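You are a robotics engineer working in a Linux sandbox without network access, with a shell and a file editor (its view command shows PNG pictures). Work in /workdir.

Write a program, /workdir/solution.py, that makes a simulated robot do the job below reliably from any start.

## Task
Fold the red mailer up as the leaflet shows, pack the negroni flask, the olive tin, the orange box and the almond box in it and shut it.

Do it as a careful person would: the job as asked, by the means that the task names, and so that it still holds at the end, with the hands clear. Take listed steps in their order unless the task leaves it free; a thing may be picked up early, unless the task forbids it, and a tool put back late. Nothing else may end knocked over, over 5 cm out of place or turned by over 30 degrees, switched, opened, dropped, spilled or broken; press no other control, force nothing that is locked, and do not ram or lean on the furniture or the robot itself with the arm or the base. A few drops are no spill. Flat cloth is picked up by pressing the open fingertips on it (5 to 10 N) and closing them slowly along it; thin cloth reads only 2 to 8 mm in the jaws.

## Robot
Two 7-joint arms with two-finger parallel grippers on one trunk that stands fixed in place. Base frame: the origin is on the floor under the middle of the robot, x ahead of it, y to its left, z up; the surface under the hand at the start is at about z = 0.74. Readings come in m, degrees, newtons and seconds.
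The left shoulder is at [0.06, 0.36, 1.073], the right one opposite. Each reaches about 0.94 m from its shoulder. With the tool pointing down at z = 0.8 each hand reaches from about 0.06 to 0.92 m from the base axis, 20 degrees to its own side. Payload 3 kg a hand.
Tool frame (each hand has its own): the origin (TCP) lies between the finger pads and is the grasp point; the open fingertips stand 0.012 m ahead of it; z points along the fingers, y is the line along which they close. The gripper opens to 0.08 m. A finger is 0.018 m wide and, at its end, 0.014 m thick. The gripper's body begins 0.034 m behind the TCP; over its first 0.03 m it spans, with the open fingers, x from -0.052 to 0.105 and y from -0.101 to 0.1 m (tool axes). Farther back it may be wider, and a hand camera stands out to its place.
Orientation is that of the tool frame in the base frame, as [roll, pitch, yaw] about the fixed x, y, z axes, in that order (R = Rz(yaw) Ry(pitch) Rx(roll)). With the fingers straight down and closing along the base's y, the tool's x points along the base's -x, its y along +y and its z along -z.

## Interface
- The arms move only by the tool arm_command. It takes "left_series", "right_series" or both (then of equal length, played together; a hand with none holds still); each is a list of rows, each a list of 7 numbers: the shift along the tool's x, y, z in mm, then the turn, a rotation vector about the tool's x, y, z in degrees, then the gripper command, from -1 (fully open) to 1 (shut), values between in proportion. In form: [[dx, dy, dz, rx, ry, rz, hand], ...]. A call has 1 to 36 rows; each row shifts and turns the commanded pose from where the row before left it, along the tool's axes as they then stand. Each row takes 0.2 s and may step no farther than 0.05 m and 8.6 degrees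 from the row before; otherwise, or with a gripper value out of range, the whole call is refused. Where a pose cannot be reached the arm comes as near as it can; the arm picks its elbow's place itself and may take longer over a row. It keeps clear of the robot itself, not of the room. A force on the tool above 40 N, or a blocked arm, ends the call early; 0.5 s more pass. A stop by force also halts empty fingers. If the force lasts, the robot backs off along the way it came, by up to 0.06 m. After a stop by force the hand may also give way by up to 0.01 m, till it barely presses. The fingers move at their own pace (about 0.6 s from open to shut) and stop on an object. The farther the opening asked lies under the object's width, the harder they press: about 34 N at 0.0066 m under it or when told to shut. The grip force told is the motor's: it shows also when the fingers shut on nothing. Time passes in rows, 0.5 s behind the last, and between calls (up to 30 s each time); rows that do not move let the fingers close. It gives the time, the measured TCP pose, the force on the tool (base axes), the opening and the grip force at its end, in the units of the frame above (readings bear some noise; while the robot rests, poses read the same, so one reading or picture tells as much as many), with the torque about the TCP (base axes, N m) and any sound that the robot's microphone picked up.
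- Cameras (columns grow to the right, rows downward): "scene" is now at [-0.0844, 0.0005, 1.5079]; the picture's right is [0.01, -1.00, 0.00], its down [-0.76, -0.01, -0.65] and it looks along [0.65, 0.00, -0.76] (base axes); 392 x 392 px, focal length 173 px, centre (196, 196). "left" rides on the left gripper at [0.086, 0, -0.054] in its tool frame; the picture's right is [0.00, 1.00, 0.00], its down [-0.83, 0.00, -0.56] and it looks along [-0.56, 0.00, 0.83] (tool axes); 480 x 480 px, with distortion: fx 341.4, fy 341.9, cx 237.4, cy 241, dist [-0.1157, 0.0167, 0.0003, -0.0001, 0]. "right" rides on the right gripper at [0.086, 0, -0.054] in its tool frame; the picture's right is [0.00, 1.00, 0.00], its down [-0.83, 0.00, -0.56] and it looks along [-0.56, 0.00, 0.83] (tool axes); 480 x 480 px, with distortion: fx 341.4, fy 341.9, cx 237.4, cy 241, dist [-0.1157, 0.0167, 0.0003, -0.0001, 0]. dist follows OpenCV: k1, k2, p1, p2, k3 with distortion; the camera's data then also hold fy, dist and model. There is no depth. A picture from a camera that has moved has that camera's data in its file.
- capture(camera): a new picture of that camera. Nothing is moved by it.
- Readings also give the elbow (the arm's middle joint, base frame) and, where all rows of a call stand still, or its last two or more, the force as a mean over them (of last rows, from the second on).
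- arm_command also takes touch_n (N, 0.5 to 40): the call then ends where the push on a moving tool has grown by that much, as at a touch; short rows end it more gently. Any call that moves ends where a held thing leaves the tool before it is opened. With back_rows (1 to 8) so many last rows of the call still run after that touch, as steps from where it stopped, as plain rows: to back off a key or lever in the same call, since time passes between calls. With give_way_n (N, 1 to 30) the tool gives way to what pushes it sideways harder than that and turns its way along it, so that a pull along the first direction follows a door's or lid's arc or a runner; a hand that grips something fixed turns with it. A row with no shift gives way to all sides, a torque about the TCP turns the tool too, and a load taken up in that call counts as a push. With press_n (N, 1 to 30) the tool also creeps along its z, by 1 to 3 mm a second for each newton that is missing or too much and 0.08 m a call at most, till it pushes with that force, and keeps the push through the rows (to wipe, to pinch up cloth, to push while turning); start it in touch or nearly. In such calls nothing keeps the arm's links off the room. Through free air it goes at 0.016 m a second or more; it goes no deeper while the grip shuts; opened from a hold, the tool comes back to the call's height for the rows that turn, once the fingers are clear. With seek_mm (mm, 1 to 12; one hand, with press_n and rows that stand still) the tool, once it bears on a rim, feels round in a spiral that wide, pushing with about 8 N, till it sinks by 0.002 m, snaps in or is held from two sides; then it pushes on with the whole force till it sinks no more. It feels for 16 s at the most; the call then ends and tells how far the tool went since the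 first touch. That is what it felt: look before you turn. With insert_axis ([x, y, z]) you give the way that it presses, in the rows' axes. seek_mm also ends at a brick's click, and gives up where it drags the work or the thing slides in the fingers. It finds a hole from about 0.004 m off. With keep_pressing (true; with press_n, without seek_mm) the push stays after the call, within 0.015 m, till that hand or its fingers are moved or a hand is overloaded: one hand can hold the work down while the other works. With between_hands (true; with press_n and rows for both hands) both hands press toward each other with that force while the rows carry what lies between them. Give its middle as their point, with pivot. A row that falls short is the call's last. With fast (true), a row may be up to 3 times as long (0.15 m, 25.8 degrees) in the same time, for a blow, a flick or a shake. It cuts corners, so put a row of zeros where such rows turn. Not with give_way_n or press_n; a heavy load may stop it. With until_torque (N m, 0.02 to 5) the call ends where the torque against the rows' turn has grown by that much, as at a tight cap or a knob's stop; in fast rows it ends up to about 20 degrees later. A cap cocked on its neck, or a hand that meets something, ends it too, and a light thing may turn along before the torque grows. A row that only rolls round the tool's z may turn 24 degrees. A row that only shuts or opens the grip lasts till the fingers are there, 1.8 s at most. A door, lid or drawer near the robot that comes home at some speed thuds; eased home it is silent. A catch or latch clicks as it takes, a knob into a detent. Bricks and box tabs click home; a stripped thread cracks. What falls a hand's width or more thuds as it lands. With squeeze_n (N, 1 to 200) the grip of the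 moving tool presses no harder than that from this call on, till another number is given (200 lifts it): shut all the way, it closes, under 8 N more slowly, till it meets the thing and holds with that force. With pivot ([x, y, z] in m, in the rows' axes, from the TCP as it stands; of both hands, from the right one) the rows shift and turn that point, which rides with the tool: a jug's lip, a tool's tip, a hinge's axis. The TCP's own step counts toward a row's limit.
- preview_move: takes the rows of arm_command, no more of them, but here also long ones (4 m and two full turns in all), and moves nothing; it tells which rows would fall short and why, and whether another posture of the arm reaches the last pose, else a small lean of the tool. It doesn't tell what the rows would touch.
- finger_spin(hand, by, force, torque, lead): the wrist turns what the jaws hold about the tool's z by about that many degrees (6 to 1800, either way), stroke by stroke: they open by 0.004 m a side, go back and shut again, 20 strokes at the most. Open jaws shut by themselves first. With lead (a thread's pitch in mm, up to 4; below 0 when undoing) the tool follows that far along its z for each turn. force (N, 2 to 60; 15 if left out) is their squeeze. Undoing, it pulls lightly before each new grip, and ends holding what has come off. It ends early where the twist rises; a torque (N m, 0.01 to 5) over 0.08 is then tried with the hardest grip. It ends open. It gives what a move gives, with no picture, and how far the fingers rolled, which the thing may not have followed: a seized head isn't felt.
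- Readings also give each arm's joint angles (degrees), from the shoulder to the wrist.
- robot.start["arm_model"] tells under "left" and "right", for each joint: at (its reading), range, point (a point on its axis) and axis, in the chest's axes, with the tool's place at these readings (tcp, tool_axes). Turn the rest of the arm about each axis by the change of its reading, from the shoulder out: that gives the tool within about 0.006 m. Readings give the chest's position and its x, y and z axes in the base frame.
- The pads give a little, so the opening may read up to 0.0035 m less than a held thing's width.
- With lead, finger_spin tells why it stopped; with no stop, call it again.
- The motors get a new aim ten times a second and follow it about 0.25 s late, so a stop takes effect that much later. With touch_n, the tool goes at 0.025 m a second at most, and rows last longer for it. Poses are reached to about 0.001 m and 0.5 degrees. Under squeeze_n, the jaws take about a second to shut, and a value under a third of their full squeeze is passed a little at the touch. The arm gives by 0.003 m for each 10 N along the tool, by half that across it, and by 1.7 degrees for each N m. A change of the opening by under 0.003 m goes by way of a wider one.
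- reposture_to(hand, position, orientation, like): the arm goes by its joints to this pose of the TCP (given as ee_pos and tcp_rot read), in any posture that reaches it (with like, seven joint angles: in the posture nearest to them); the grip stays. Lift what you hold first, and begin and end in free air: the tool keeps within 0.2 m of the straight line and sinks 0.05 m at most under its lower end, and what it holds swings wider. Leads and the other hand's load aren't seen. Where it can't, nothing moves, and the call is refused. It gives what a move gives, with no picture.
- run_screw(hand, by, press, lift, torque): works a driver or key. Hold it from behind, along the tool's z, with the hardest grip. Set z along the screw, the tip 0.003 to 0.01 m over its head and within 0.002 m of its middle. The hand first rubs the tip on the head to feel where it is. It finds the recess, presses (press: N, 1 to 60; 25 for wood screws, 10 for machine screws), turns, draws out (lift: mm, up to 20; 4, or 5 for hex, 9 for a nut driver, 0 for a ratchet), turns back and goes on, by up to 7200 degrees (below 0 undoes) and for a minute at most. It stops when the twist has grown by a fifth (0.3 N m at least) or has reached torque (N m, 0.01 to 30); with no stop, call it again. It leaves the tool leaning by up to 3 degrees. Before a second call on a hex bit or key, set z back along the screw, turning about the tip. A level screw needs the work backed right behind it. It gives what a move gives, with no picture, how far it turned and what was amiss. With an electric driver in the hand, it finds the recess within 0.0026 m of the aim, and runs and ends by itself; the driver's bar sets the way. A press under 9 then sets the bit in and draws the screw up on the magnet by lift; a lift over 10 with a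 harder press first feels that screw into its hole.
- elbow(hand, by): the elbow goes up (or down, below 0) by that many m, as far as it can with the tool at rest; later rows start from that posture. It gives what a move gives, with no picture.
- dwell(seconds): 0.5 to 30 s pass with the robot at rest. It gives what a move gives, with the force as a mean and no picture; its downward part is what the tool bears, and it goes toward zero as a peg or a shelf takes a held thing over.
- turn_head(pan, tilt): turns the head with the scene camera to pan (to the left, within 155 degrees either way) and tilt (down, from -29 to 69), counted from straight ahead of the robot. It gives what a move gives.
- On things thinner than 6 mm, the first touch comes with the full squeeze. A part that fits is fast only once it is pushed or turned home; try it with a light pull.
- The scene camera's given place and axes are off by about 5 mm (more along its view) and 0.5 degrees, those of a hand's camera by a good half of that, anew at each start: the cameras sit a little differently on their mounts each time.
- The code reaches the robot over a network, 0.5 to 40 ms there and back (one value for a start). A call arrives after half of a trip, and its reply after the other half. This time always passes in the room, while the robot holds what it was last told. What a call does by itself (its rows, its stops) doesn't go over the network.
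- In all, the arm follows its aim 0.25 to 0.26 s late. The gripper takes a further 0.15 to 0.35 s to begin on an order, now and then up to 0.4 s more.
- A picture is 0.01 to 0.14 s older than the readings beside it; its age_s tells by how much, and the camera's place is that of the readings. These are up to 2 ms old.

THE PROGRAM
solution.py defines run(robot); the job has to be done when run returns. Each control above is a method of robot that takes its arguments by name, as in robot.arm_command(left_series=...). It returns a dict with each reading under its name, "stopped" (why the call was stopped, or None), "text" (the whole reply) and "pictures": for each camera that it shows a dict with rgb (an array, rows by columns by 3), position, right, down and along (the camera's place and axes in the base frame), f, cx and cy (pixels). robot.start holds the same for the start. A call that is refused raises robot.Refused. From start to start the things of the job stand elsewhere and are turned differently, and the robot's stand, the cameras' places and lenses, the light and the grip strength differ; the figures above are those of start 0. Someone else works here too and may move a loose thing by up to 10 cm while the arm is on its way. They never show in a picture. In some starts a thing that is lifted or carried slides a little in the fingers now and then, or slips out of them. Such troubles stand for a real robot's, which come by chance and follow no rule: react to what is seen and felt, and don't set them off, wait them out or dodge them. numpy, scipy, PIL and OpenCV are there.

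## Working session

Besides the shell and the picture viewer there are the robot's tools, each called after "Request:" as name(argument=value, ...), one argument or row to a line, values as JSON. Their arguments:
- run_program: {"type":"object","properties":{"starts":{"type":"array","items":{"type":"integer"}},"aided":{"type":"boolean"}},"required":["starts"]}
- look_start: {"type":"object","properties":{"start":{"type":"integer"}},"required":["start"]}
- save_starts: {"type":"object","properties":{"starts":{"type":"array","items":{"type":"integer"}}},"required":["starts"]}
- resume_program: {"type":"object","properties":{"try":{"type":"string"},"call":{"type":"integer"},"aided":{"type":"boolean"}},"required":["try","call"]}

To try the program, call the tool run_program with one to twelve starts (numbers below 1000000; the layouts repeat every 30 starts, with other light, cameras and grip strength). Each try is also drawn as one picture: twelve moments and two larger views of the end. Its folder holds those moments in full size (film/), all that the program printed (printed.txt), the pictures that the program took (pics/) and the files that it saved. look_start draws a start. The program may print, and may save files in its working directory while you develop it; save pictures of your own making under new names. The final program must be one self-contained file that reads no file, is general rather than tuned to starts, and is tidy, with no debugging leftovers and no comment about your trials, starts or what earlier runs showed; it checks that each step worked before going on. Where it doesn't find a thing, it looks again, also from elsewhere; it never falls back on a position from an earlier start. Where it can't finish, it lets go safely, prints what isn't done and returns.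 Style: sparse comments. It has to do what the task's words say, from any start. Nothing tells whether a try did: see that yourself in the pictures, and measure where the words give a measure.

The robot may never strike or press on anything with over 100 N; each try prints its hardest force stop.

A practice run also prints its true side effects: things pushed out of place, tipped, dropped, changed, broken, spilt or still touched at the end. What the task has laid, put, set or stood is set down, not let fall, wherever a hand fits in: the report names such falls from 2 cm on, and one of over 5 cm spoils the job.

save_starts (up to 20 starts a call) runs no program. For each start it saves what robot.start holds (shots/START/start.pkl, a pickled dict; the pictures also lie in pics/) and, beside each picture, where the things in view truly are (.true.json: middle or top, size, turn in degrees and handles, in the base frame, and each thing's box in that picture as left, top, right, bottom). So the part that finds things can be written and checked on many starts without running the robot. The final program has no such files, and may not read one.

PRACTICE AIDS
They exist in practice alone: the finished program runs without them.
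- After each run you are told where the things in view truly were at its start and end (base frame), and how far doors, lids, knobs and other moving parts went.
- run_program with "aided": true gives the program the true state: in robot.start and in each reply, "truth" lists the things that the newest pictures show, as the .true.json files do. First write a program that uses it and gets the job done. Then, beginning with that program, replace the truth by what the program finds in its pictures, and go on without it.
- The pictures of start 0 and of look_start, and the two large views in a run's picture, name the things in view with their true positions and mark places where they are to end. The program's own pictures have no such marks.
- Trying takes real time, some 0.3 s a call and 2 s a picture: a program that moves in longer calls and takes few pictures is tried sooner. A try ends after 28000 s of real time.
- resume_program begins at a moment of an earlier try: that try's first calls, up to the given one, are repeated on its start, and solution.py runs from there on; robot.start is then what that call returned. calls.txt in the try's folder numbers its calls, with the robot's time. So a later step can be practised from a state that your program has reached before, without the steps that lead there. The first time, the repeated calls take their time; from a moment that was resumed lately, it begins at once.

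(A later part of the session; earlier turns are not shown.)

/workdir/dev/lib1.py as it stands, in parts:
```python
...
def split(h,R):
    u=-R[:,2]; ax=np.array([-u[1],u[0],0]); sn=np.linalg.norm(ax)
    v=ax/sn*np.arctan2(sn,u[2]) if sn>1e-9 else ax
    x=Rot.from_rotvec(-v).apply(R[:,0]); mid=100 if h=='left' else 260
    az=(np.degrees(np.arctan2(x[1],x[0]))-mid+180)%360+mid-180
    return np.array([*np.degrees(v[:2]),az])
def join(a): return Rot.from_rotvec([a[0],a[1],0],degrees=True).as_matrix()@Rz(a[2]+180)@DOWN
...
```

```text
truly, parts that move: red mailer right inner wall turns from 90 (shut) to 0 (open) degrees: 0 at the start, 0 to 109.8 on the way, 97.7 at the end; red mailer right wall top turns from 90 (shut) to 0 (open) degrees: 0 at the start, 0 to 95.2 on the way, 81.6 at the end; red mailer right back ear turns from 90 (shut) to 0 (open) degrees: 0 at the start, -32 to 138.7 on the way, 89.5 at the end; red mailer right outer wall turns from 90 (shut) to 0 (open) degrees: -0 at the start, -1.5 to 90.5 on the way, 89.6 at the end; red mailer right lid wing turns from 90 (shut) to 0 (open) degrees: 0 at the start, 0 to 172 on the way, 92.7 at the end; red mailer right front ear turns from 90 (shut) to 0 (open) degrees: -0 at the start, -54.7 to 151.1 on the way, 89.5 at the end; red mailer left inner wall turns from 90 (shut) to 0 (open) degrees: 0 at the start, 0 to 109 on the way, 98.4 at the end; red mailer left wall top turns from 90 (shut) to 0 (open) degrees: 0 at the start, -0.1 to 98.3 on the way, 80.8 at the end
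The mailer is folded, packed and shut.

start 243: the program ran to its end; ended at 712 s after 428 calls; force stops 0; side effects: none; picture: runs/114_start243/film.png
truly, at the start (base frame, m): red mailer middle [0.534, -0.081, 0.741], turned -38.0 degrees; negroni flask middle [0.605, 0.351, 0.749], turned -92.0 degrees; red mailer inside top [0.537, -0.078, 0.743], turned -38.0 degrees; olive tin middle [0.516, 0.182, 0.749], turned 35.0 degrees; orange box middle [0.685, -0.347, 0.749], turned 180.0 degrees; almond box middle [0.45, -0.316, 0.75], turned 88.0 degrees; red mailer tuck flap middle [0.693, 0.123, 0.741], turned to -0.0 degrees (shut 90.0, open 0.0); red mailer lid middle [0.642, 0.058, 0.741], turned to -0.0 degrees (shut 90.0, open 0.0); red mailer left lid wing middle [0.557, 0.125, 0.741], turned to 0.0 degrees (shut 90.0, open 0.0); red mailer right lid wing middle [0.728, -0.008, 0.741], turned to 0.0 degrees (shut 90.0, open 0.0); red mailer back wall middle [0.589, -0.011, 0.741], turned to -0.0 degrees (shut 90.0, open 0.0); red mailer right front ear middle [0.576, -0.224, 0.741], turned to -0.0 degrees (shut 90.0, open 0.0); red mailer left back ear middle [0.492, 0.062, 0.741], turned to 0.0 degrees (shut 90.0, open 0.0); red mailer right wall top middle [0.661, -0.18, 0.741], turned to 0.0 degrees (shut 90.0, open 0.0); red mailer right outer wall middle [0.635, -0.16, 0.741], turned to -0.0 degrees (shut 90.0, open 0.0); red mailer right inner wall middle [0.686, -0.2, 0.741], turned to 0.0 degrees (shut 90.0, open 0.0)
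truly, at the end (base frame, m): red mailer middle [0.592, -0.007, 0.741], turned -93.0 degrees; red mailer left wall top middle [0.598, 0.088, 0.801], turned to 80.3 degrees (shut 90.0, open 0.0); red mailer left lid wing middle [0.597, 0.078, 0.776], turned to 93.2 degrees (shut 90.0, open 0.0); red mailer left outer wall middle [0.598, 0.091, 0.771], turned to 89.6 degrees (shut 90.0, open 0.0); red mailer left inner wall middle [0.598, 0.084, 0.773], turned to 99.0 degrees (shut 90.0, open 0.0); red mailer right wall top middle [0.587, -0.102, 0.801], turned to 81.3 degrees (shut 90.0, open 0.0); red mailer right outer wall middle [0.586, -0.106, 0.771], turned to 89.6 degrees (shut 90.0, open 0.0); red mailer lid middle [0.592, -0.007, 0.798], turned to 91.0 degrees (shut 90.0, open 0.0); red mailer right inner wall middle [0.587, -0.099, 0.773], turned to 97.9 degrees (shut 90.0, open 0.0); red mailer front wall middle [0.533, -0.004, 0.771], turned to 88.9 degrees (shut 90.0, open 0.0); red mailer tuck flap middle [0.536, -0.004, 0.77], turned to 88.6 degrees (shut 90.0, open 0.0); red mailer back wall middle [0.65, -0.011, 0.771], turned to 91.3 degrees (shut 90.0, open 0.0)
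truly, parts that move: red mailer tuck flap turns from 90 (shut) to 0 (open) degrees: -0 at the start, -0 to 111.5 on the way, 88.6 at the end; red mailer lid turns from 90 (shut) to 0 (open) degrees: -0 at the start, -4.4 to 91.1 on the way, 91 at the end; red mailer left lid wing turns from 90 (shut) to 0 (open) degrees: 0 at the start, -0.8 to 172 on the way, 93.2 at the end; red mailer right lid wing turns from 90 (shut) to 0 (open) degrees: 0 at the start, 0 to 172 on the way, 93.5 at the end; red mailer back wall turns from 90 (shut) to 0 (open) degrees: -0 at the start, -0.2 to 150.2 on the way, 91.3 at the end; red mailer right front ear turns from 90 (shut) to 0 (open) degrees: -0 at the start, -54.9 to 148.3 on the way, 89.5 at the end; red mailer left back ear turns from 90 (shut) to 0 (open) degrees: 0 at the start, -32 to 154.7 on the way, 89.5 at the end; red mailer right wall top turns from 90 (shut) to 0 (open) degrees: 0 at the start, 0 to 97.7 on the way, 81.3 at the end
The mailer is folded, packed and shut.

start 244: the program ran to its end; ended at 674 s after 406 calls; force stops 0; side effects: none; picture: runs/114_start244/film.png
truly, at the start (base frame, m): red mailer middle [0.663, 0.06, 0.741], turned 74.0 degrees; negroni flask middle [0.754, 0.317, 0.749], turned 24.0 degrees; red mailer inside top [0.659, 0.061, 0.743], turned 74.0 degrees; olive tin middle [0.753, 0.45, 0.749], turned -129.0 degrees; orange box middle [0.559, -0.325, 0.749], turned 124.0 degrees; almond box middle [0.688, -0.201, 0.75], turned -81.0 degrees; red mailer right lid wing middle [0.523, 0.213, 0.741], turned to 0.0 degrees (shut 90.0, open 0.0); red mailer tuck flap middle [0.414, 0.131, 0.741], turned to -0.0 degrees (shut 90.0, open 0.0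); red mailer right back ear middle [0.612, 0.2, 0.741], turned to 0.0 degrees (shut 90.0, open 0.0); red mailer lid middle [0.494, 0.108, 0.741], turned to -0.0 degrees (shut 90.0, open 0.0); red mailer left inner wall middle [0.61, -0.126, 0.741], turned to 0.0 degrees (shut 90.0, open 0.0); red mailer left wall top middle [0.619, -0.095, 0.741], turned to 0.0 degrees (shut 90.0, open 0.0); red mailer left back ear middle [0.546, -0.033, 0.741], turned to 0.0 degrees (shut 90.0, open 0.0); red mailer left outer wall middle [0.628, -0.063, 0.741], turned to -0.0 degrees (shut 90.0, open 0.0); red mailer left lid wing middle [0.464, 0.004, 0.741], turned to 0.0 degrees (shut 90.0, open 0.0); red mailer back wall middle [0.578, 0.084, 0.741], turned to -0.0 degrees (shut 90.0, open 0.0)
truly, at the end (base frame, m): red mailer middle [0.592, -0.004, 0.741], turned -91.0 degrees; red mailer left wall top middle [0.594, 0.091, 0.801], turned to 82.0 degrees (shut 90.0, open 0.0); red mailer left lid wing middle [0.594, 0.082, 0.776], turned to 92.6 degrees (shut 90.0, open 0.0); red mailer left outer wall middle [0.594, 0.094, 0.771], turned to 89.6 degrees (shut 90.0, open 0.0); red mailer left inner wall middle [0.594, 0.087, 0.772], turned to 97.2 degrees (shut 90.0, open 0.0); red mailer right wall top middle [0.591, -0.099, 0.801], turned to 81.1 degrees (shut 90.0, open 0.0); red mailer right outer wall middle [0.591, -0.103, 0.771], turned to 89.6 degrees (shut 90.0, open 0.0); red mailer lid middle [0.593, -0.004, 0.798], turned to 91.0 degrees (shut 90.0, open 0.0); red mailer right inner wall middle [0.591, -0.096, 0.773], turned to 98.1 degrees (shut 90.0, open 0.0); red mailer front wall middle [0.533, -0.003, 0.771], turned to 88.6 degrees (shut 90.0, open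 0.0); red mailer tuck flap middle [0.536, -0.003, 0.77], turned to 88.6 degrees (shut 90.0, open 0.0); red mailer right lid wing middle [0.591, -0.09, 0.776], turned to 92.8 degrees (shut 90.0, open 0.0); red mailer back wall middle [0.651, -0.005, 0.771], turned to 91.3 degrees (shut 90.0, open 0.0)
truly, parts that move: red mailer right lid wing turns from 90 (shut) to 0 (open) degrees: 0 at the start, 0 to 172 on the way, 92.8 at the end; red mailer tuck flap turns from 90 (shut) to 0 (open) degrees: -0 at the start, -0 to 115.4 on the way, 88.6 at the end; red mailer right back ear turns from 90 (shut) to 0 (open) degrees: 0 at the start, -32.1 to 142.4 on the way, 89.5 at the end; red mailer lid turns from 90 (shut) to 0 (open) degrees: -0 at the start, -3.8 to 91 on the way, 91 at the end; red mailer left inner wall turns from 90 (shut) to 0 (open) degrees: 0 at the start, 0 to 102.2 on the way, 97.2 at the end; red mailer left wall top turns from 90 (shut) to 0 (open) degrees: 0 at the start, 0 to 97.7 on the way, 82 at the end; red mailer left back ear turns from 90 (shut) to 0 (open) degrees: 0 at the start, -32.1 to 147.6 on the way, 89.5 at the end; red mailer left outer wall turns from 90 (shut) to 0 (open) degrees: -0 at the start, -1.7 to 90.4 on the way, 89.6 at the end
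The mailer is folded, packed and shut.

start 245: the program ran to its end; ended at 699 s after 412 calls; force stops 1, the hardest at 40 N; side effects: none; picture: runs/114_start245/film.png
truly, at the start (base frame, m): red mailer middle [0.53, -0.036, 0.741], turned 153.0 degrees; negroni flask middle [0.469, 0.287, 0.749], turned 148.0 degrees; red mailer inside top [0.528, -0.039, 0.743], turned 153.0 degrees; olive tin middle [0.678, 0.28, 0.749], turned 39.0 degrees; orange box middle [0.753, -0.289, 0.749], turned 155.0 degrees; almond box middle [0.47, -0.42, 0.75], turned 77.0 degrees; red mailer left lid wing middle [0.546, -0.243, 0.741], turned to 0.0 degrees (shut 90.0, open 0.0); red mailer tuck flap middle [0.412, -0.266, 0.741], turned to -0.0 degrees (shut 90.0, open 0.0); red mailer lid middle [0.45, -0.192, 0.741], turned to -0.0 degrees (shut 90.0, open 0.0); red mailer left back ear middle [0.598, -0.169, 0.741], turned to 0.0 degrees (shut 90.0, open 0.0); red mailer back wall middle [0.49, -0.115, 0.741], turned to -0.0 degrees (shut 90.0, open 0.0); red mailer right lid wing middle [0.353, -0.143, 0.741], turned to 0.0 degrees (shut 90.0, open 0.0); red mailer right front ear middle [0.462, 0.097, 0.741], turned to -0.0 degrees (shut 90.0, open 0.0); red mailer right back ear middle [0.383, -0.058, 0.741], turned to 0.0 degrees (shut 90.0, open 0.0); red mailer left outer wall middle [0.644, -0.094, 0.741], turned to -0.0 degrees (shut 90.0, open 0.0); red mailer left wall top middle [0.673, -0.109, 0.741], turned to 0.0 degrees (shut 90.0, open 0.0)
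truly, at the end (base frame, m): red mailer left wall top middle [0.598, 0.085, 0.801], turned to 80.9 degrees (shut 90.0, open 0.0); red mailer left lid wing middle [0.598, 0.076, 0.776], turned to 92.8 degrees (shut 90.0, open 0.0); red mailer left outer wall middle [0.599, 0.088, 0.771], turned to 89.6 degrees (shut 90.0, open 0.0); red mailer left inner wall middle [0.598, 0.081, 0.773], turned to 98.3 degrees (shut 90.0, open 0.0); red mailer right wall top middle [0.589, -0.105, 0.801], turned to 79.7 degrees (shut 90.0, open 0.0); red mailer right outer wall middle [0.589, -0.108, 0.771], turned to 89.6 degrees (shut 90.0, open 0.0); red mailer lid middle [0.594, -0.01, 0.798], turned to 91.0 degrees (shut 90.0, open 0.0); red mailer front wall middle [0.534, -0.007, 0.771], turned to 89.1 degrees (shut 90.0, open 0.0); red mailer right inner wall middle [0.589, -0.101, 0.773], turned to 99.5 degrees (shut 90.0, open 0.0); red mailer tuck flap middle [0.537, -0.007, 0.77], turned to 88.6 degrees (shut 90.0, open 0.0); red mailer back wall middle [0.652, -0.013, 0.771], turned to 91.3 degrees (shut 90.0, open 0.0); leaflet middle [0.942, -0.057, 0.873], turned -86.0 degrees
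truly, parts that move: red mailer left lid wing turns from 90 (shut) to 0 (open) degrees: 0 at the start, -0.8 to 172 on the way, 92.8 at the end; red mailer tuck flap turns from 90 (shut) to 0 (open) degrees: -0 at the start, -0 to 116.8 on the way, 88.6 at the end; red mailer lid turns from 90 (shut) to 0 (open) degrees: -0 at the start, -3.9 to 91.1 on the way, 91 at the end; red mailer left back ear turns from 90 (shut) to 0 (open) degrees: 0 at the start, -36.7 to 147 on the way, 89.5 at the end; red mailer back wall turns from 90 (shut) to 0 (open) degrees: -0 at the start, -0.2 to 151.4 on the way, 91.3 at the end; red mailer right lid wing turns from 90 (shut) to 0 (open) degrees: 0 at the start, 0 to 172 on the way, 93 at the end; red mailer right front ear turns from 90 (shut) to 0 (open) degrees: -0 at the start, -44.3 to 147.1 on the way, 89.5 at the end; red mailer right back ear turns from 90 (shut) to 0 (open) degrees: 0 at the start, -36.7 to 139.5 on the way, 89.5 at the end
Trouble: stopped in row 7 (right hand): the force on the tool passed its limit at 40 N (the readings are from after the stop); the commanded pose is now the measured one
The mailer is folded, packed and shut.

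start 246: the program ran to its end; ended at 671 s after 398 calls; force stops 0; side effects: none; picture: runs/114_start246/film.png
truly, at the start (base frame, m): red mailer middle [0.598, -0.064, 0.741], turned -114.0 degrees; negroni flask middle [0.692, 0.31, 0.749], turned 144.0 degrees; red mailer inside top [0.602, -0.065, 0.743], turned -114.0 degrees; olive tin middle [0.812, 0.279, 0.749], turned -68.0 degrees; orange box middle [0.808, -0.352, 0.749], turned 170.0 degrees; almond box middle [0.588, -0.369, 0.75], turned 154.0 degrees; red mailer right back ear middle [0.628, -0.21, 0.741], turned to 0.0 degrees (shut 90.0, open 0.0); red mailer right wall top middle [0.532, -0.21, 0.741], turned to 0.0 degrees (shut 90.0, open 0.0); red mailer right inner wall middle [0.519, -0.24, 0.741], turned to 0.0 degrees (shut 90.0, open 0.0); red mailer right outer wall middle [0.546, -0.18, 0.741], turned to -0.0 degrees (shut 90.0, open 0.0); red mailer right lid wing middle [0.715, -0.235, 0.741], turned to 0.0 degrees (shut 90.0, open 0.0); red mailer left front ear middle [0.568, 0.082, 0.741], turned to -0.0 degrees (shut 90.0, open 0.0); red mailer back wall middle [0.679, -0.1, 0.741], turned to -0.0 degrees (shut 90.0, open 0.0); red mailer right front ear middle [0.469, -0.138, 0.741], turned to -0.0 degrees (shut 90.0, open 0.0); red mailer lid middle [0.758, -0.135, 0.741], turned to -0.0 degrees (shut 90.0, open 0.0); red mailer left inner wall middle [0.677, 0.113, 0.741], turned to 0.0 degrees (shut 90.0, open 0.0)
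truly, at the end (base frame, m): red mailer middle [0.594, -0.006, 0.741], turned -90.0 degrees; red mailer left wall top middle [0.594, 0.089, 0.801], turned to 81.4 degrees (shut 90.0, open 0.0); red mailer left lid wing middle [0.594, 0.08, 0.776], turned to 93.0 degrees (shut 90.0, open 0.0); red mailer left outer wall middle [0.594, 0.092, 0.771], turned to 89.6 degrees (shut 90.0, open 0.0); red mailer left inner wall middle [0.594, 0.085, 0.773], turned to 97.8 degrees (shut 90.0, open 0.0); red mailer right wall top middle [0.593, -0.101, 0.801], turned to 82.0 degrees (shut 90.0, open 0.0); red mailer right outer wall middle [0.593, -0.105, 0.771], turned to 89.6 degrees (shut 90.0, open 0.0); red mailer lid middle [0.594, -0.006, 0.798], turned to 91.0 degrees (shut 90.0, open 0.0); red mailer right inner wall middle [0.593, -0.098, 0.772], turned to 97.3 degrees (shut 90.0, open 0.0); red mailer front wall middle [0.534, -0.006, 0.771], turned to 89.1 degrees (shut 90.0, open 0.0); red mailer tuck flap middle [0.537, -0.006, 0.77], turned to 88.6 degrees (shut 90.0, open 0.0); red mailer back wall middle [0.652, -0.006, 0.771], turned to 91.3 degrees (shut 90.0, open 0.0)
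truly, parts that move: red mailer right back ear turns from 90 (shut) to 0 (open) degrees: 0 at the start, -31.1 to 142 on the way, 89.5 at the end; red mailer right wall top turns from 90 (shut) to 0 (open) degrees: 0 at the start, 0 to 97.6 on the way, 82 at the end; red mailer right inner wall turns from 90 (shut) to 0 (open) degrees: 0 at the start, 0 to 106.5 on the way, 97.3 at the end; red mailer right outer wall turns from 90 (shut) to 0 (open) degrees: -0 at the start, -0.8 to 90.6 on the way, 89.6 at the end; red mailer right lid wing turns from 90 (shut) to 0 (open) degrees: 0 at the start, 0 to 172 on the way, 93 at the end; red mailer left front ear turns from 90 (shut) to 0 (open) degrees: -0 at the start, -60.8 to 149 on the way, 89.5 at the end; red mailer back wall turns from 90 (shut) to 0 (open) degrees: -0 at the start, -0.1 to 150 on the way, 91.3 at the end; red mailer right front ear turns from 90 (shut) to 0 (open) degrees: -0 at the start, -60.1 to 150.8 on the way, 89.5 at the end
The mailer is folded, packed and shut.

start 247: the program ran to its end; ended at 713 s after 425 calls; force stops 0; side effects: none; picture: runs/114_start247/film.png
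truly, at the start (base frame, m): red mailer middle [0.668, -0.166, 0.741], turned -3.0 degrees; negroni flask middle [0.498, 0.148, 0.749], turned 34.0 degrees; red mailer inside top [0.668, -0.162, 0.743], turned -3.0 degrees; olive tin middle [0.628, 0.185, 0.749], turned 133.0 degrees; orange box middle [0.712, -0.486, 0.749], turned 122.0 degrees; almond box middle [0.626, -0.362, 0.75], turned 29.0 degrees; red mailer left front ear middle [0.543, -0.247, 0.741], turned to -0.0 degrees (shut 90.0, open 0.0); red mailer left inner wall middle [0.475, -0.156, 0.741], turned to 0.0 degrees (shut 90.0, open 0.0); red mailer left lid wing middle [0.568, 0.016, 0.741], turned to 0.0 degrees (shut 90.0, open 0.0); red mailer left wall top middle [0.507, -0.158, 0.741], turned to 0.0 degrees (shut 90.0, open 0.0); red mailer left outer wall middle [0.54, -0.159, 0.741], turned to -0.0 degrees (shut 90.0, open 0.0); red mailer left back ear middle [0.552, -0.073, 0.741], turned to 0.0 degrees (shut 90.0, open 0.0); red mailer tuck flap middle [0.681, 0.093, 0.741], turned to -0.0 degrees (shut 90.0, open 0.0); red mailer lid middle [0.677, 0.01, 0.741], turned to -0.0 degrees (shut 90.0, open 0.0); red mailer front wall middle [0.664, -0.254, 0.741], turned to 0.0 degrees (shut 90.0, open 0.0); red mailer back wall middle [0.673, -0.077, 0.741], turned to -0.0 degrees (shut 90.0, open 0.0)
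truly, at the end (base frame, m): red mailer left wall top middle [0.591, 0.09, 0.801], turned to 81.2 degrees (shut 90.0, open 0.0); red mailer left lid wing middle [0.591, 0.081, 0.776], turned to 93.1 degrees (shut 90.0, open 0.0); red mailer left outer wall middle [0.591, 0.093, 0.771], turned to 89.6 degrees (shut 90.0, open 0.0); red mailer left inner wall middle [0.591, 0.086, 0.773], turned to 98.0 degrees (shut 90.0, open 0.0); red mailer right wall top middle [0.585, -0.1, 0.801], turned to 80.9 degrees (shut 90.0, open 0.0); red mailer right outer wall middle [0.585, -0.103, 0.771], turned to 89.6 degrees (shut 90.0, open 0.0); red mailer lid middle [0.588, -0.005, 0.798], turned to 91.0 degrees (shut 90.0, open 0.0); red mailer front wall middle [0.528, -0.003, 0.771], turned to 89.1 degrees (shut 90.0, open 0.0); red mailer right inner wall middle [0.585, -0.096, 0.773], turned to 98.3 degrees (shut 90.0, open 0.0); red mailer tuck flap middle [0.531, -0.003, 0.77], turned to 88.6 degrees (shut 90.0, open 0.0); red mailer back wall middle [0.646, -0.007, 0.771], turned to 91.3 degrees (shut 90.0, open 0.0)
truly, parts that move: red mailer left front ear turns from 90 (shut) to 0 (open) degrees: -0 at the start, -62.4 to 149 on the way, 89.5 at the end; red mailer left inner wall turns from 90 (shut) to 0 (open) degrees: 0 at the start, 0 to 109.2 on the way, 98 at the end; red mailer left lid wing turns from 90 (shut) to 0 (open) degrees: 0 at the start, -5.5 to 172 on the way, 93.1 at the end; red mailer left wall top turns from 90 (shut) to 0 (open) degrees: 0 at the start, 0 to 98 on the way, 81.2 at the end; red mailer left outer wall turns from 90 (shut) to 0 (open) degrees: -0 at the start, -1.4 to 90.4 on the way, 89.6 at the end; red mailer left back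 ear turns from 90 (shut) to 0 (open) degrees: 0 at the start, -32.3 to 148.6 on the way, 89.5 at the end; red mailer tuck flap turns from 90 (shut) to 0 (open) degrees: -0 at the start, -0 to 113.5 on the way, 88.6 at the end; red mailer lid turns from 90 (shut) to 0 (open) degrees: -0 at the start, -3.9 to 91.1 on the way, 91 at the end
The mailer is folded, packed and shut.

start 248: the program ran to its end; ended at 677 s after 395 calls; force stops 0; side effects: none; picture: runs/114_start248/film.png
truly, at the start (base frame, m): red mailer middle [0.597, -0.049, 0.741], turned -116.0 degrees; negroni flask middle [0.632, 0.28, 0.749], turned 123.0 degrees; red mailer inside top [0.6, -0.051, 0.743], turned -116.0 degrees; olive tin middle [0.889, 0.238, 0.749], turned -144.0 degrees; orange box middle [0.804, -0.325, 0.749], turned 145.0 degrees; almond box middle [0.596, -0.473, 0.75], turned 112.0 degrees; red mailer left front ear middle [0.573, 0.098, 0.741], turned to -0.0 degrees (shut 90.0, open 0.0); red mailer left inner wall middle [0.683, 0.124, 0.741], turned to 0.0 degrees (shut 90.0, open 0.0); red mailer left wall top middle [0.669, 0.095, 0.741], turned to 0.0 degrees (shut 90.0, open 0.0); red mailer left outer wall middle [0.654, 0.066, 0.741], turned to -0.0 degrees (shut 90.0, open 0.0); red mailer right back ear middle [0.621, -0.196, 0.741], turned to 0.0 degrees (shut 90.0, open 0.0); red mailer right inner wall middle [0.511, -0.222, 0.741], turned to 0.0 degrees (shut 90.0, open 0.0); red mailer right wall top middle [0.525, -0.193, 0.741], turned to 0.0 degrees (shut 90.0, open 0.0); red mailer right lid wing middle [0.707, -0.225, 0.741], turned to 0.0 degrees (shut 90.0, open 0.0); red mailer right outer wall middle [0.54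, -0.164, 0.741], turned to -0.0 degrees (shut 90.0, open 0.0); red mailer front wall middle [0.518, -0.01, 0.741], turned to 0.0 degrees (shut 90.0, open 0.0)
truly, at the end (base frame, m): red mailer middle [0.592, -0.004, 0.741], turned -92.0 degrees; red mailer left wall top middle [0.595, 0.091, 0.801], turned to 80.9 degrees (shut 90.0, open 0.0); red mailer left lid wing middle [0.594, 0.081, 0.776], turned to 93.1 degrees (shut 90.0, open 0.0); red mailer left outer wall middle [0.595, 0.094, 0.771], turned to 89.6 degrees (shut 90.0, open 0.0); red mailer left inner wall middle [0.595, 0.087, 0.773], turned to 98.3 degrees (shut 90.0, open 0.0); red mailer right wall top middle [0.589, -0.099, 0.801], turned to 80.3 degrees (shut 90.0, open 0.0); red mailer right outer wall middle [0.589, -0.103, 0.771], turned to 89.6 degrees (shut 90.0, open 0.0); red mailer lid middle [0.592, -0.004, 0.798], turned to 91.0 degrees (shut 90.0, open 0.0); red mailer right inner wall middle [0.589, -0.096, 0.773], turned to 98.9 degrees (shut 90.0, open 0.0); red mailer front wall middle [0.532, -0.002, 0.771], turned to 89.0 degrees (shut 90.0, open 0.0); red mailer tuck flap middle [0.535, -0.003, 0.77], turned to 88.6 degrees (shut 90.0, open 0.0); red mailer back wall middle [0.65, -0.006, 0.771], turned to 91.3 degrees (shut 90.0, open 0.0)
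truly, parts that move: red mailer left front ear turns from 90 (shut) to 0 (open) degrees: -0 at the start, -55.4 to 149 on the way, 89.5 at the end; red mailer left inner wall turns from 90 (shut) to 0 (open) degrees: 0 at the start, 0 to 108.5 on the way, 98.3 at the end; red mailer left wall top turns from 90 (shut) to 0 (open) degrees: 0 at the start, -0.1 to 97.9 on the way, 80.9 at the end; red mailer left outer wall turns from 90 (shut) to 0 (open) degrees: -0 at the start, -2.1 to 90.4 on the way, 89.6 at the end; red mailer right back ear turns from 90 (shut) to 0 (open) degrees: 0 at the start, -31.8 to 139.6 on the way, 89.5 at the end; red mailer right inner wall turns from 90 (shut) to 0 (open) degrees: 0 at the start, 0 to 110.2 on the way, 98.9 at the end; red mailer right wall top turns from 90 (shut) to 0 (open) degrees: 0 at the start, 0 to 86 on the way, 80.3 at the end; red mailer right lid wing turns from 90 (shut) to 0 (open) degrees: 0 at the start, 0 to 172 on the way, 93.1 at the end
The mailer is folded, packed and shut.

start 249: the program ran to its end; ended at 693 s after 414 calls; force stops 0; side effects: none; picture: runs/114_start249/film.png
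truly, at the start (base frame, m): red mailer middle [0.558, -0.069, 0.741], turned -113.0 degrees; negroni flask middle [0.62, 0.362, 0.749], turned 163.0 degrees; red mailer inside top [0.562, -0.07, 0.743], turned -113.0 degrees; olive tin middle [0.677, 0.205, 0.749], turned 125.0 degrees; orange box middle [0.712, -0.36, 0.749], turned -31.0 degrees; almond box middle [0.505, -0.383, 0.75], turned 136.0 degrees; red mailer right back ear middle [0.59, -0.215, 0.741], turned to 0.0 degrees (shut 90.0, open 0.0); red mailer right lid wing middle [0.677, -0.239, 0.741], turned to 0.0 degrees (shut 90.0, open 0.0); red mailer right wall top middle [0.494, -0.217, 0.741], turned to 0.0 degrees (shut 90.0, open 0.0); red mailer right outer wall middle [0.507, -0.186, 0.741], turned to -0.0 degrees (shut 90.0, open 0.0); red mailer right inner wall middle [0.482, -0.246, 0.741], turned to 0.0 degrees (shut 90.0, open 0.0); red mailer back wall middle [0.64, -0.104, 0.741], turned to -0.0 degrees (shut 90.0, open 0.0); red mailer lid middle [0.719, -0.138, 0.741], turned to -0.0 degrees (shut 90.0, open 0.0); red mailer right front ear middle [0.43, -0.145, 0.741], turned to -0.0 degrees (shut 90.0, open 0.0); red mailer left front ear middle [0.526, 0.077, 0.741], turned to -0.0 degrees (shut 90.0, open 0.0); red mailer left inner wall middle [0.635, 0.108, 0.741], turned to 0.0 degrees (shut 90.0, open 0.0)
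truly, at the end (base frame, m): red mailer middle [0.595, -0.009, 0.741], turned -93.0 degrees; red mailer left wall top middle [0.6, 0.086, 0.801], turned to 81.1 degrees (shut 90.0, open 0.0); red mailer left lid wing middle [0.599, 0.077, 0.776], turned to 92.9 degrees (shut 90.0, open 0.0); red mailer left outer wall middle [0.6, 0.089, 0.771], turned to 89.6 degrees (shut 90.0, open 0.0); red mailer left inner wall middle [0.599, 0.082, 0.773], turned to 98.1 degrees (shut 90.0, open 0.0); red mailer right wall top middle [0.59, -0.104, 0.801], turned to 80.5 degrees (shut 90.0, open 0.0); red mailer right outer wall middle [0.59, -0.107, 0.771], turned to 89.6 degrees (shut 90.0, open 0.0); red mailer lid middle [0.595, -0.009, 0.798], turned to 91.0 degrees (shut 90.0, open 0.0); red mailer front wall middle [0.535, -0.006, 0.771], turned to 88.9 degrees (shut 90.0, open 0.0); red mailer right inner wall middle [0.591, -0.1, 0.773], turned to 98.7 degrees (shut 90.0, open 0.0); red mailer tuck flap middle [0.539, -0.006, 0.77], turned to 88.6 degrees (shut 90.0, open 0.0); red mailer right lid wing middle [0.591, -0.095, 0.776], turned to 93.2 degrees (shut 90.0, open 0.0); red mailer back wall middle [0.653, -0.012, 0.771], turned to 91.3 degrees (shut 90.0, open 0.0); leaflet middle [0.943, -0.047, 0.873], turned -86.0 degrees
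truly, parts that move: red mailer right back ear turns from 90 (shut) to 0 (open) degrees: 0 at the start, -29.6 to 137.5 on the way, 89.5 at the end; red mailer right lid wing turns from 90 (shut) to 0 (open) degrees: 0 at the start, -1.4 to 172 on the way, 93.2 at the end; red mailer right wall top turns from 90 (shut) to 0 (open) degrees: 0 at the start, 0 to 82.3 on the way, 80.5 at the end; red mailer right outer wall turns from 90 (shut) to 0 (open) degrees: -0 at the start, -0.4 to 90.5 on the way, 89.6 at the end; red mailer right inner wall turns from 90 (shut) to 0 (open) degrees: 0 at the start, 0 to 110.3 on the way, 98.7 at the end; red mailer back wall turns from 90 (shut) to 0 (open) degrees: -0 at the start, -0.2 to 149.6 on the way, 91.3 at the end; red mailer lid turns from 90 (shut) to 0 (open) degrees: -0 at the start, -4.2 to 91 on the way, 91 at the end; red mailer right front ear turns from 90 (shut) to 0 (open) degrees: -0 at the start, -60.5 to 148.4 on the way, 89.5 at the end
The mailer is folded, packed and shut.

start 250: the program ran to its end; ended at 673 s after 392 calls; force stops 0; side effects: none; picture: runs/114_start250/film.png
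truly, at the start (base frame, m): red mailer middle [0.577, 0.024, 0.741], turned -122.0 degrees; negroni flask middle [0.716, 0.309, 0.749], turned -116.0 degrees; red mailer inside top [0.581, 0.022, 0.743], turned -122.0 degrees; olive tin middle [0.575, 0.299, 0.749], turned -113.0 degrees; orange box middle [0.739, -0.256, 0.749], turned -158.0 degrees; almond box middle [0.623, -0.301, 0.75], turned -175.0 degrees; red mailer left front ear middle [0.568, 0.173, 0.741], turned to -0.0 degrees (shut 90.0, open 0.0); red mailer left wall top middle [0.663, 0.16, 0.741], turned to 0.0 degrees (shut 90.0, open 0.0); red mailer left inner wall middle [0.68, 0.188, 0.741], turned to 0.0 degrees (shut 90.0, open 0.0); red mailer left outer wall middle [0.646, 0.132, 0.741], turned to -0.0 degrees (shut 90.0, open 0.0); red mailer right back ear middle [0.587, -0.125, 0.741], turned to 0.0 degrees (shut 90.0, open 0.0); red mailer right lid wing middle [0.669, -0.162, 0.741], turned to 0.0 degrees (shut 90.0, open 0.0); red mailer left back ear middle [0.716, 0.08, 0.741], turned to 0.0 degrees (shut 90.0, open 0.0); red mailer front wall middle [0.503, 0.071, 0.741], turned to 0.0 degrees (shut 90.0, open 0.0); red mailer right inner wall middle [0.475, -0.14, 0.741], turned to 0.0 degrees (shut 90.0, open 0.0); red mailer right wall top middle [0.492, -0.112, 0.741], turned to 0.0 degrees (shut 90.0, open 0.0)
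truly, at the end (base frame, m): red mailer middle [0.592, -0.003, 0.741], turned -93.0 degrees; red mailer left wall top middle [0.596, 0.092, 0.801], turned to 81.1 degrees (shut 90.0, open 0.0); red mailer left lid wing middle [0.596, 0.083, 0.776], turned to 92.9 degrees (shut 90.0, open 0.0); red mailer left outer wall middle [0.596, 0.095, 0.771], turned to 89.6 degrees (shut 90.0, open 0.0); red mailer left inner wall middle [0.596, 0.088, 0.773], turned to 98.2 degrees (shut 90.0, open 0.0); red mailer right wall top middle [0.588, -0.098, 0.801], turned to 80.9 degrees (shut 90.0, open 0.0); red mailer right outer wall middle [0.588, -0.101, 0.771], turned to 89.6 degrees (shut 90.0, open 0.0); red mailer lid middle [0.592, -0.003, 0.798], turned to 91.0 degrees (shut 90.0, open 0.0); red mailer front wall middle [0.533, 0.0, 0.771], turned to 89.1 degrees (shut 90.0, open 0.0); red mailer tuck flap middle [0.536, -0.001, 0.77], turned to 88.6 degrees (shut 90.0, open 0.0); red mailer back wall middle [0.65, -0.006, 0.771], turned to 91.3 degrees (shut 90.0, open 0.0)
truly, parts that move: red mailer left front ear turns from 90 (shut) to 0 (open) degrees: -0 at the start, -60.6 to 150.4 on the way, 89.5 at the end; red mailer left wall top turns from 90 (shut) to 0 (open) degrees: 0 at the start, 0 to 98.3 on the way, 81.1 at the end; red mailer left inner wall turns from 90 (shut) to 0 (open) degrees: 0 at the start, 0 to 109 on the way, 98.2 at the end; red mailer left outer wall turns from 90 (shut) to 0 (open) degrees: -0 at the start, -1.9 to 90.4 on the way, 89.6 at the end; red mailer right back ear turns from 90 (shut) to 0 (open) degrees: 0 at the start, -30.9 to 143.7 on the way, 89.5 at the end; red mailer right lid wing turns from 90 (shut) to 0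 (open) degrees: 0 at the start, 0 to 172 on the way, 92.9 at the end; red mailer left back ear turns from 90 (shut) to 0 (open) degrees: 0 at the start, -30.9 to 150.8 on the way, 89.5 at the end; red mailer front wall turns from 90 (shut) to 0 (open) degrees: 0 at the start, 0 to 155.7 on the way, 89.1 at the end
The mailer is folded, packed and shut.

start 251: the program ran to its end; ended at 675 s after 392 calls; force stops 0; side effects: none; picture: runs/114_start251/film.png
truly, at the start (base frame, m): red mailer middle [0.482, -0.016, 0.741], turned -97.0 degrees; negroni flask middle [0.531, 0.361, 0.749], turned -60.0 degrees; red mailer inside top [0.486, -0.017, 0.743], turned -97.0 degrees; olive tin middle [0.663, 0.245, 0.749], turned -61.0 degrees; orange box middle [0.517, -0.364, 0.749], turned -146.0 degrees; almond box middle [0.693, -0.383, 0.75], turned -96.0 degrees; red mailer left inner wall middle [0.505, 0.175, 0.741], turned to 0.0 degrees (shut 90.0, open 0.0); red mailer left wall top middle [0.501, 0.143, 0.741], turned to 0.0 degrees (shut 90.0, open 0.0); red mailer left outer wall middle [0.497, 0.111, 0.741], turned to -0.0 degrees (shut 90.0, open 0.0); red mailer left back ear middle [0.583, 0.093, 0.741], turned to 0.0 degrees (shut 90.0, open 0.0); red mailer left front ear middle [0.41, 0.114, 0.741], turned to -0.0 degrees (shut 90.0, open 0.0); red mailer left lid wing middle [0.67, 0.07, 0.741], turned to 0.0 degrees (shut 90.0, open 0.0); red mailer right inner wall middle [0.459, -0.208, 0.741], turned to 0.0 degrees (shut 90.0, open 0.0); red mailer right wall top middle [0.463, -0.176, 0.741], turned to 0.0 degrees (shut 90.0, open 0.0); red mailer right outer wall middle [0.467, -0.144, 0.741], turned to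 -0.0 degrees (shut 90.0, open 0.0); red mailer right back ear middle [0.554, -0.147, 0.741], turned to 0.0 degrees (shut 90.0, open 0.0)
truly, at the end (base frame, m): red mailer left wall top middle [0.584, 0.09, 0.801], turned to 81.6 degrees (shut 90.0, open 0.0); red mailer left lid wing middle [0.583, 0.08, 0.776], turned to 92.8 degrees (shut 90.0, open 0.0); red mailer left outer wall middle [0.584, 0.093, 0.771], turned to 89.6 degrees (shut 90.0, open 0.0); red mailer left inner wall middle [0.584, 0.086, 0.772], turned to 97.7 degrees (shut 90.0, open 0.0); red mailer right wall top middle [0.58, -0.101, 0.801], turned to 81.0 degrees (shut 90.0, open 0.0); red mailer lid middle [0.582, -0.005, 0.798], turned to 91.0 degrees (shut 90.0, open 0.0); red mailer right outer wall middle [0.58, -0.104, 0.771], turned to 89.6 degrees (shut 90.0, open 0.0); red mailer front wall middle [0.522, -0.004, 0.771], turned to 89.0 degrees (shut 90.0, open 0.0); red mailer tuck flap middle [0.525, -0.004, 0.77], turned to 88.6 degrees (shut 90.0, open 0.0); red mailer right inner wall middle [0.58, -0.097, 0.773], turned to 98.2 degrees (shut 90.0, open 0.0); red mailer right lid wing middle [0.58, -0.091, 0.776], turned to 93.3 degrees (shut 90.0, open 0.0); red mailer back wall middle [0.64, -0.007, 0.771], turned to 91.3 degrees (shut 90.0, open 0.0); leaflet middle [0.886, -0.032, 0.873], turned -94.0 degrees
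truly, parts that move: red mailer left inner wall turns from 90 (shut) to 0 (open) degrees: 0 at the start, 0 to 104.3 on the way, 97.7 at the end; red mailer left wall top turns from 90 (shut) to 0 (open) degrees: 0 at the start, 0 to 98.8 on the way, 81.6 at the end; red mailer left outer wall turns from 90 (shut) to 0 (open) degrees: -0 at the start, -1.9 to 90.4 on the way, 89.6 at the end; red mailer left back ear turns from 90 (shut) to 0 (open) degrees: 0 at the start, -31.3 to 149.3 on the way, 89.5 at the end; red mailer left front ear turns from 90 (shut) to 0 (open) degrees: -0 at the start, -62 to 150.6 on the way, 89.5 at the end; red mailer left lid wing turns from 90 (shut) to 0 (open) degrees: 0 at the start, -7.8 to 172 on the way, 92.8 at the end; red mailer right inner wall turns from 90 (shut) to 0 (open) degrees: 0 at the start, 0 to 105.7 on the way, 98.2 at the end; red mailer right wall top turns from 90 (shut) to 0 (open) degrees: 0 at the start, 0 to 97.5 on the way, 81 at the end
The mailer is folded, packed and shut.
```

View /workdir/runs/114_start241/film.png

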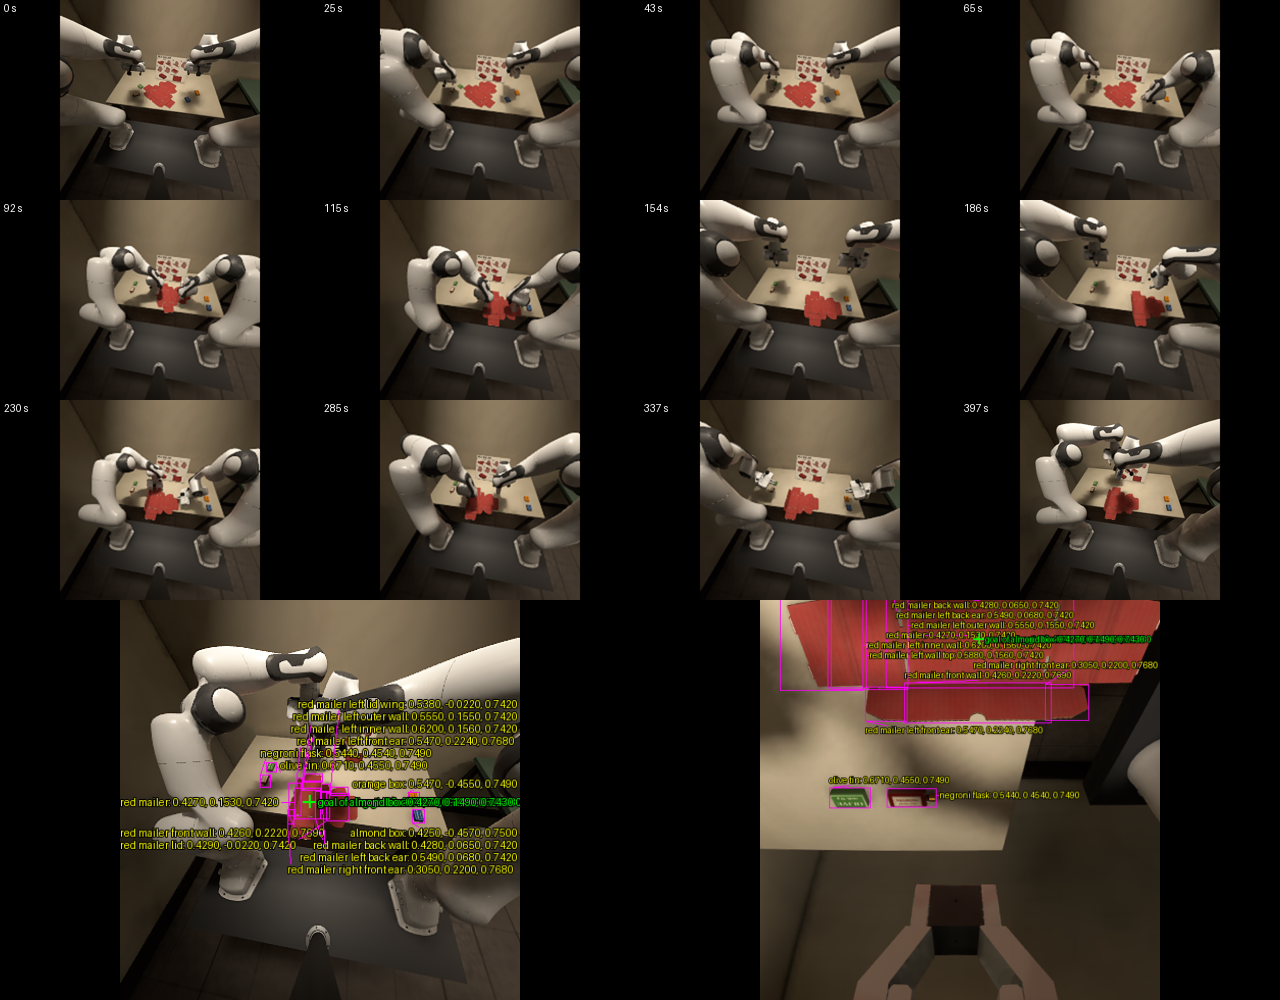

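```bash
cd /workdir && for s in 241 245; do grep -E "reposture|dwell" runs/114_start$s/calls.txt | awk '{printf "%s:%s ", $1,substr($4,1,3)}'; echo; done; awk '$1>88 && $1<190 {printf "%s:%s%s ", $1,$2,($4=="arm_command"?"":substr($4,1,3))}' runs/114_start241/calls.txt; ls runs/114_start241/film
```

```text
87:rep 88:rep 100:rep 101:rep 108:rep 109:rep 122:rep 123:rep 139:dwe 160:rep 161:rep 177:dwe 198:rep 199:rep 215:dwe 
87:rep 88:rep 99:rep 100:rep 110:rep 111:rep 121:dwe 126:rep 138:dwe 
89:122.6 90:123.5 91:124.6 92:125.9 93:126.8 94:128.9 95:131.2 96:132.7 97:134.8 98:135.9 99:137.9 100:143.5rep 101:146.5rep 102:150.0 103:150.0cap 104:150.1cap 105:153.6 106:153.6cap 107:153.6cap 108:156.6rep 109:157.3rep 110:160.6 111:161.5 112:162.4 113:163.7 114:164.6 115:166.5 116:171.0 117:173.0 118:174.5 119:176.6 120:177.9 121:179.9 122:185.6rep 123:188.7rep 124:192.2 125:192.2cap 126:192.3cap 127:195.8 128:195.8cap 129:195.8cap 130:203.0 131:204.2 132:205.2 133:206.8 134:209.9 135:210.6 136:214.7 137:215.4 138:218.0 139:219.2dwe 140:220.1 141:222.8 142:224.3 143:226.1 144:227.2 145:228.7 146:229.8 147:230.9 148:232.2 149:233.1 150:234.0 151:234.9 152:237.3 153:240.7 154:242.8 155:247.1 156:249.8 157:252.7 158:254.6 159:256.3 160:260.9rep 161:263.5rep 162:267.0 163:267.0cap 164:267.0cap 165:270.6 166:270.6cap 167:270.6cap 168:278.1 169:279.2 170:280.5 171:282.0 172:284.9 173:285.6 174:286.7 175:287.4 176:291.0 177:292.2dwe 178:293.1 179:295.8 180:297.1 181:298.2 182:299.3 183:300.8 184:301.9 185:303.0 186:304.3 187:305.2 188:306.1 189:307.1 00_0s.png
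01_25s.png
02_43s.png
03_65s.png
04_92s.png
05_115s.png
06_154s.png
07_186s.png
08_230s.png
09_285s.png
10_337s.png
11_397s.png
```

```bash
cd /workdir && grep -h "row" runs/104_start21[123]/printed.txt | cut -c1-70; grep -n "^FOLDS" -A6 src/b_shapes.py | cut -c1-150; grep -h "LOC [0-9]* front" runs/10*/trace.txt | awk '{print $NF}' | tr '\n' ' '; echo; awk '$1>=87 && $1<=97' runs/108_start225/joints.txt; cat dev/inj.py | head -20; cat > solution.py <<'E'
def run(robot):
    print("\n".join(l for l in robot.start["text"].split("\n") if not any(w in l for w in ("moment","grasp","grip_w","chest","head"))))
E
```

```text
Sliding was cut short: stopped in row 18 (left hand): the force on the
Trouble: stopped in row 8 (right hand): the force on the tool passed i
Sliding was cut short: stopped in row 32 (left hand): the force on the
Sliding was cut short: stopped in row 14 (left hand): the force on the
68:FOLDS = fold_states()
69-
70-
71-def prism(outline, z0, z1):
72-    return np.array([(x, y, z) for z in (z0, z1) for x, y in outline], float)
73-
74-
rfe=-33 rfe=-32 rfe=-32 rfe=-28 rfe=-31 rfe=-33 rfe=-26 rfe=-33 rfe=-31 rfe=-7 rfe=-32 rfe=-24 rfe=-31 rfe=-31 rfe=-32 rfe=-25 rfe=-31 rfe=-32 rfe=-27 rfe=-30 rfe=-30 rfe=-27 rfe=-33 rfe=-33 
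87 113s [  3  36  21 125   0  22 -59] [  30   38   -8  114   28   36 -102]
88 114s [  3  36  21 125   0  22 -59] [  30   38   -8  114   28   36 -102]
89 121s [ 16  32  24 135  -4  15 -52] [  22   19   -1  153   51   15 -118]
90 122s [ 13  27  28 136  -1  19 -53] [  25   12   -6  156   42   20 -110]
91 124s [  9  -3  30 139   3  44 -53] [ 22 -19 -10 156  -5  43 -73]
94 126s [ 36  -3   3 139   0  44 -51] [ 22 -19 -10 156  -5  43 -73]
95 128s [ 36  -3   3 139   0  44 -51] [ 14 -19  -1 156  -1  43 -76]
96 130s [  41   10   17  155   88    6 -120] [  36   13   -3  150   94   28 -147]
97 130s [  41   10   18  155   88    6 -120] [  36   22   -1  144  104   27 -154]
import sys
# inj.py KEY...   inserts failures into the built solution.py
s=open('/workdir/solution.py').read()
I={
 'front':('        arms.go("left", *[push(a, np.interp(a, [-18, 40], [56, 50])) for a in arc(-18, 120, 7)])\n',
   '        if _once("front"): arms.go("left", *[push(a, np.interp(a, [-18, 40], [56, 50])) for a in arc(-18, 65, 7)]); raise Failed("INJ front")\n'),
 'pinch':('        arms.go("right", at(-60, 240, 160, tool(90), 0))\n','        if _once("pinch"): raise Failed("INJ pinch")\n'),
 'tilt':('            arms.go("right", under)\n','            if _once("tilt"): raise Failed("INJ tilt")\n'),
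 'back':('        arms.go("right", push_tuck(69), push_wall(69), step=15)\n','        if _once("back"): raise Failed("INJ back")\n'),
 'seat':('        seated = self.squeeze_side(hand)\n','        if hand=="right" and _once("seat"): raise Failed("INJ seat")\n'),
 'seatL':('        seated = self.squeeze_side(hand)\n','        if hand=="left" and _once("seatL"): raise Failed("INJ seatL")\n'),
 'raise':('        arms.go(other, front_at(90, -4), turn=2)\n','        if hand=="right" and _once("raise"): raise Failed("INJ raise")\n'),
 'roll':('        arms.go(hand, at(90 * m, -5, 61), *PAUSE, astride_side(m, 65, 64, 0, 54), *PAUSE, step=5)\n','        if hand=="left" and _once("roll"): raise Failed("INJ roll")\n'),
 'ears':('        arms.go(hand, from_side(m, 230, 0, 90, 61, 80))\n','        if hand=="left" and _once("ears"):\n            arms.go(hand, from_side(m, 230, 0, 90, 61, 0)); views=self.look(hand); arms.go(hand,self.viewpoint(hand)); self.locate(views+self.look(hand),hand+" ears","back"); raise Failed("INJ ears")\n'),
 'tuck':('        arms.go("right", *map(bend, arc(-20, 112, 6.5)))\n','        if _once("tuck"): arms.go("right", *map(bend, arc(-20, 35, 6.5))); raise Failed("INJ tuck")\n'),
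 'wing':('        arms.go(hand, reach(56, 56), step=5)\n','        if _once("wing"): raise Failed("INJ wing")\n'),
 'shut':('        for opening in (48, 44, 40):\n','        if _once("shut"): arms.go("left", astride_tuck(0,48),step=5); arms.go("left", *[astride_tuck(a,48) for a in arc(start, 60, 2.5)]); raise Failed("INJ shut")\n'),
 'catch':('            arms.go("left", astride_tuck(start, opening), *PAUSE, step=5)\n','            if _once("catch"): opening=55\n'),
 'shut2':('        arms.bear_down("left", 14, 16)\n','        if _once("shut2"): raise Failed("INJ shut2")\n'),
 'wall':('        beside = at(m * 250, 0, 36, tool(270, 4))\n','        if name=="orange box" and _once("wall"): arms.go(hand, at(m * 250, 0, 36, tool(270, 4)), at(m*150,2,82), at(m*108,2,82)); arms.go(hand,jaws(54),*PAUSE); arms.go(hand,jaws(0),*PAUSE)\n'),
```

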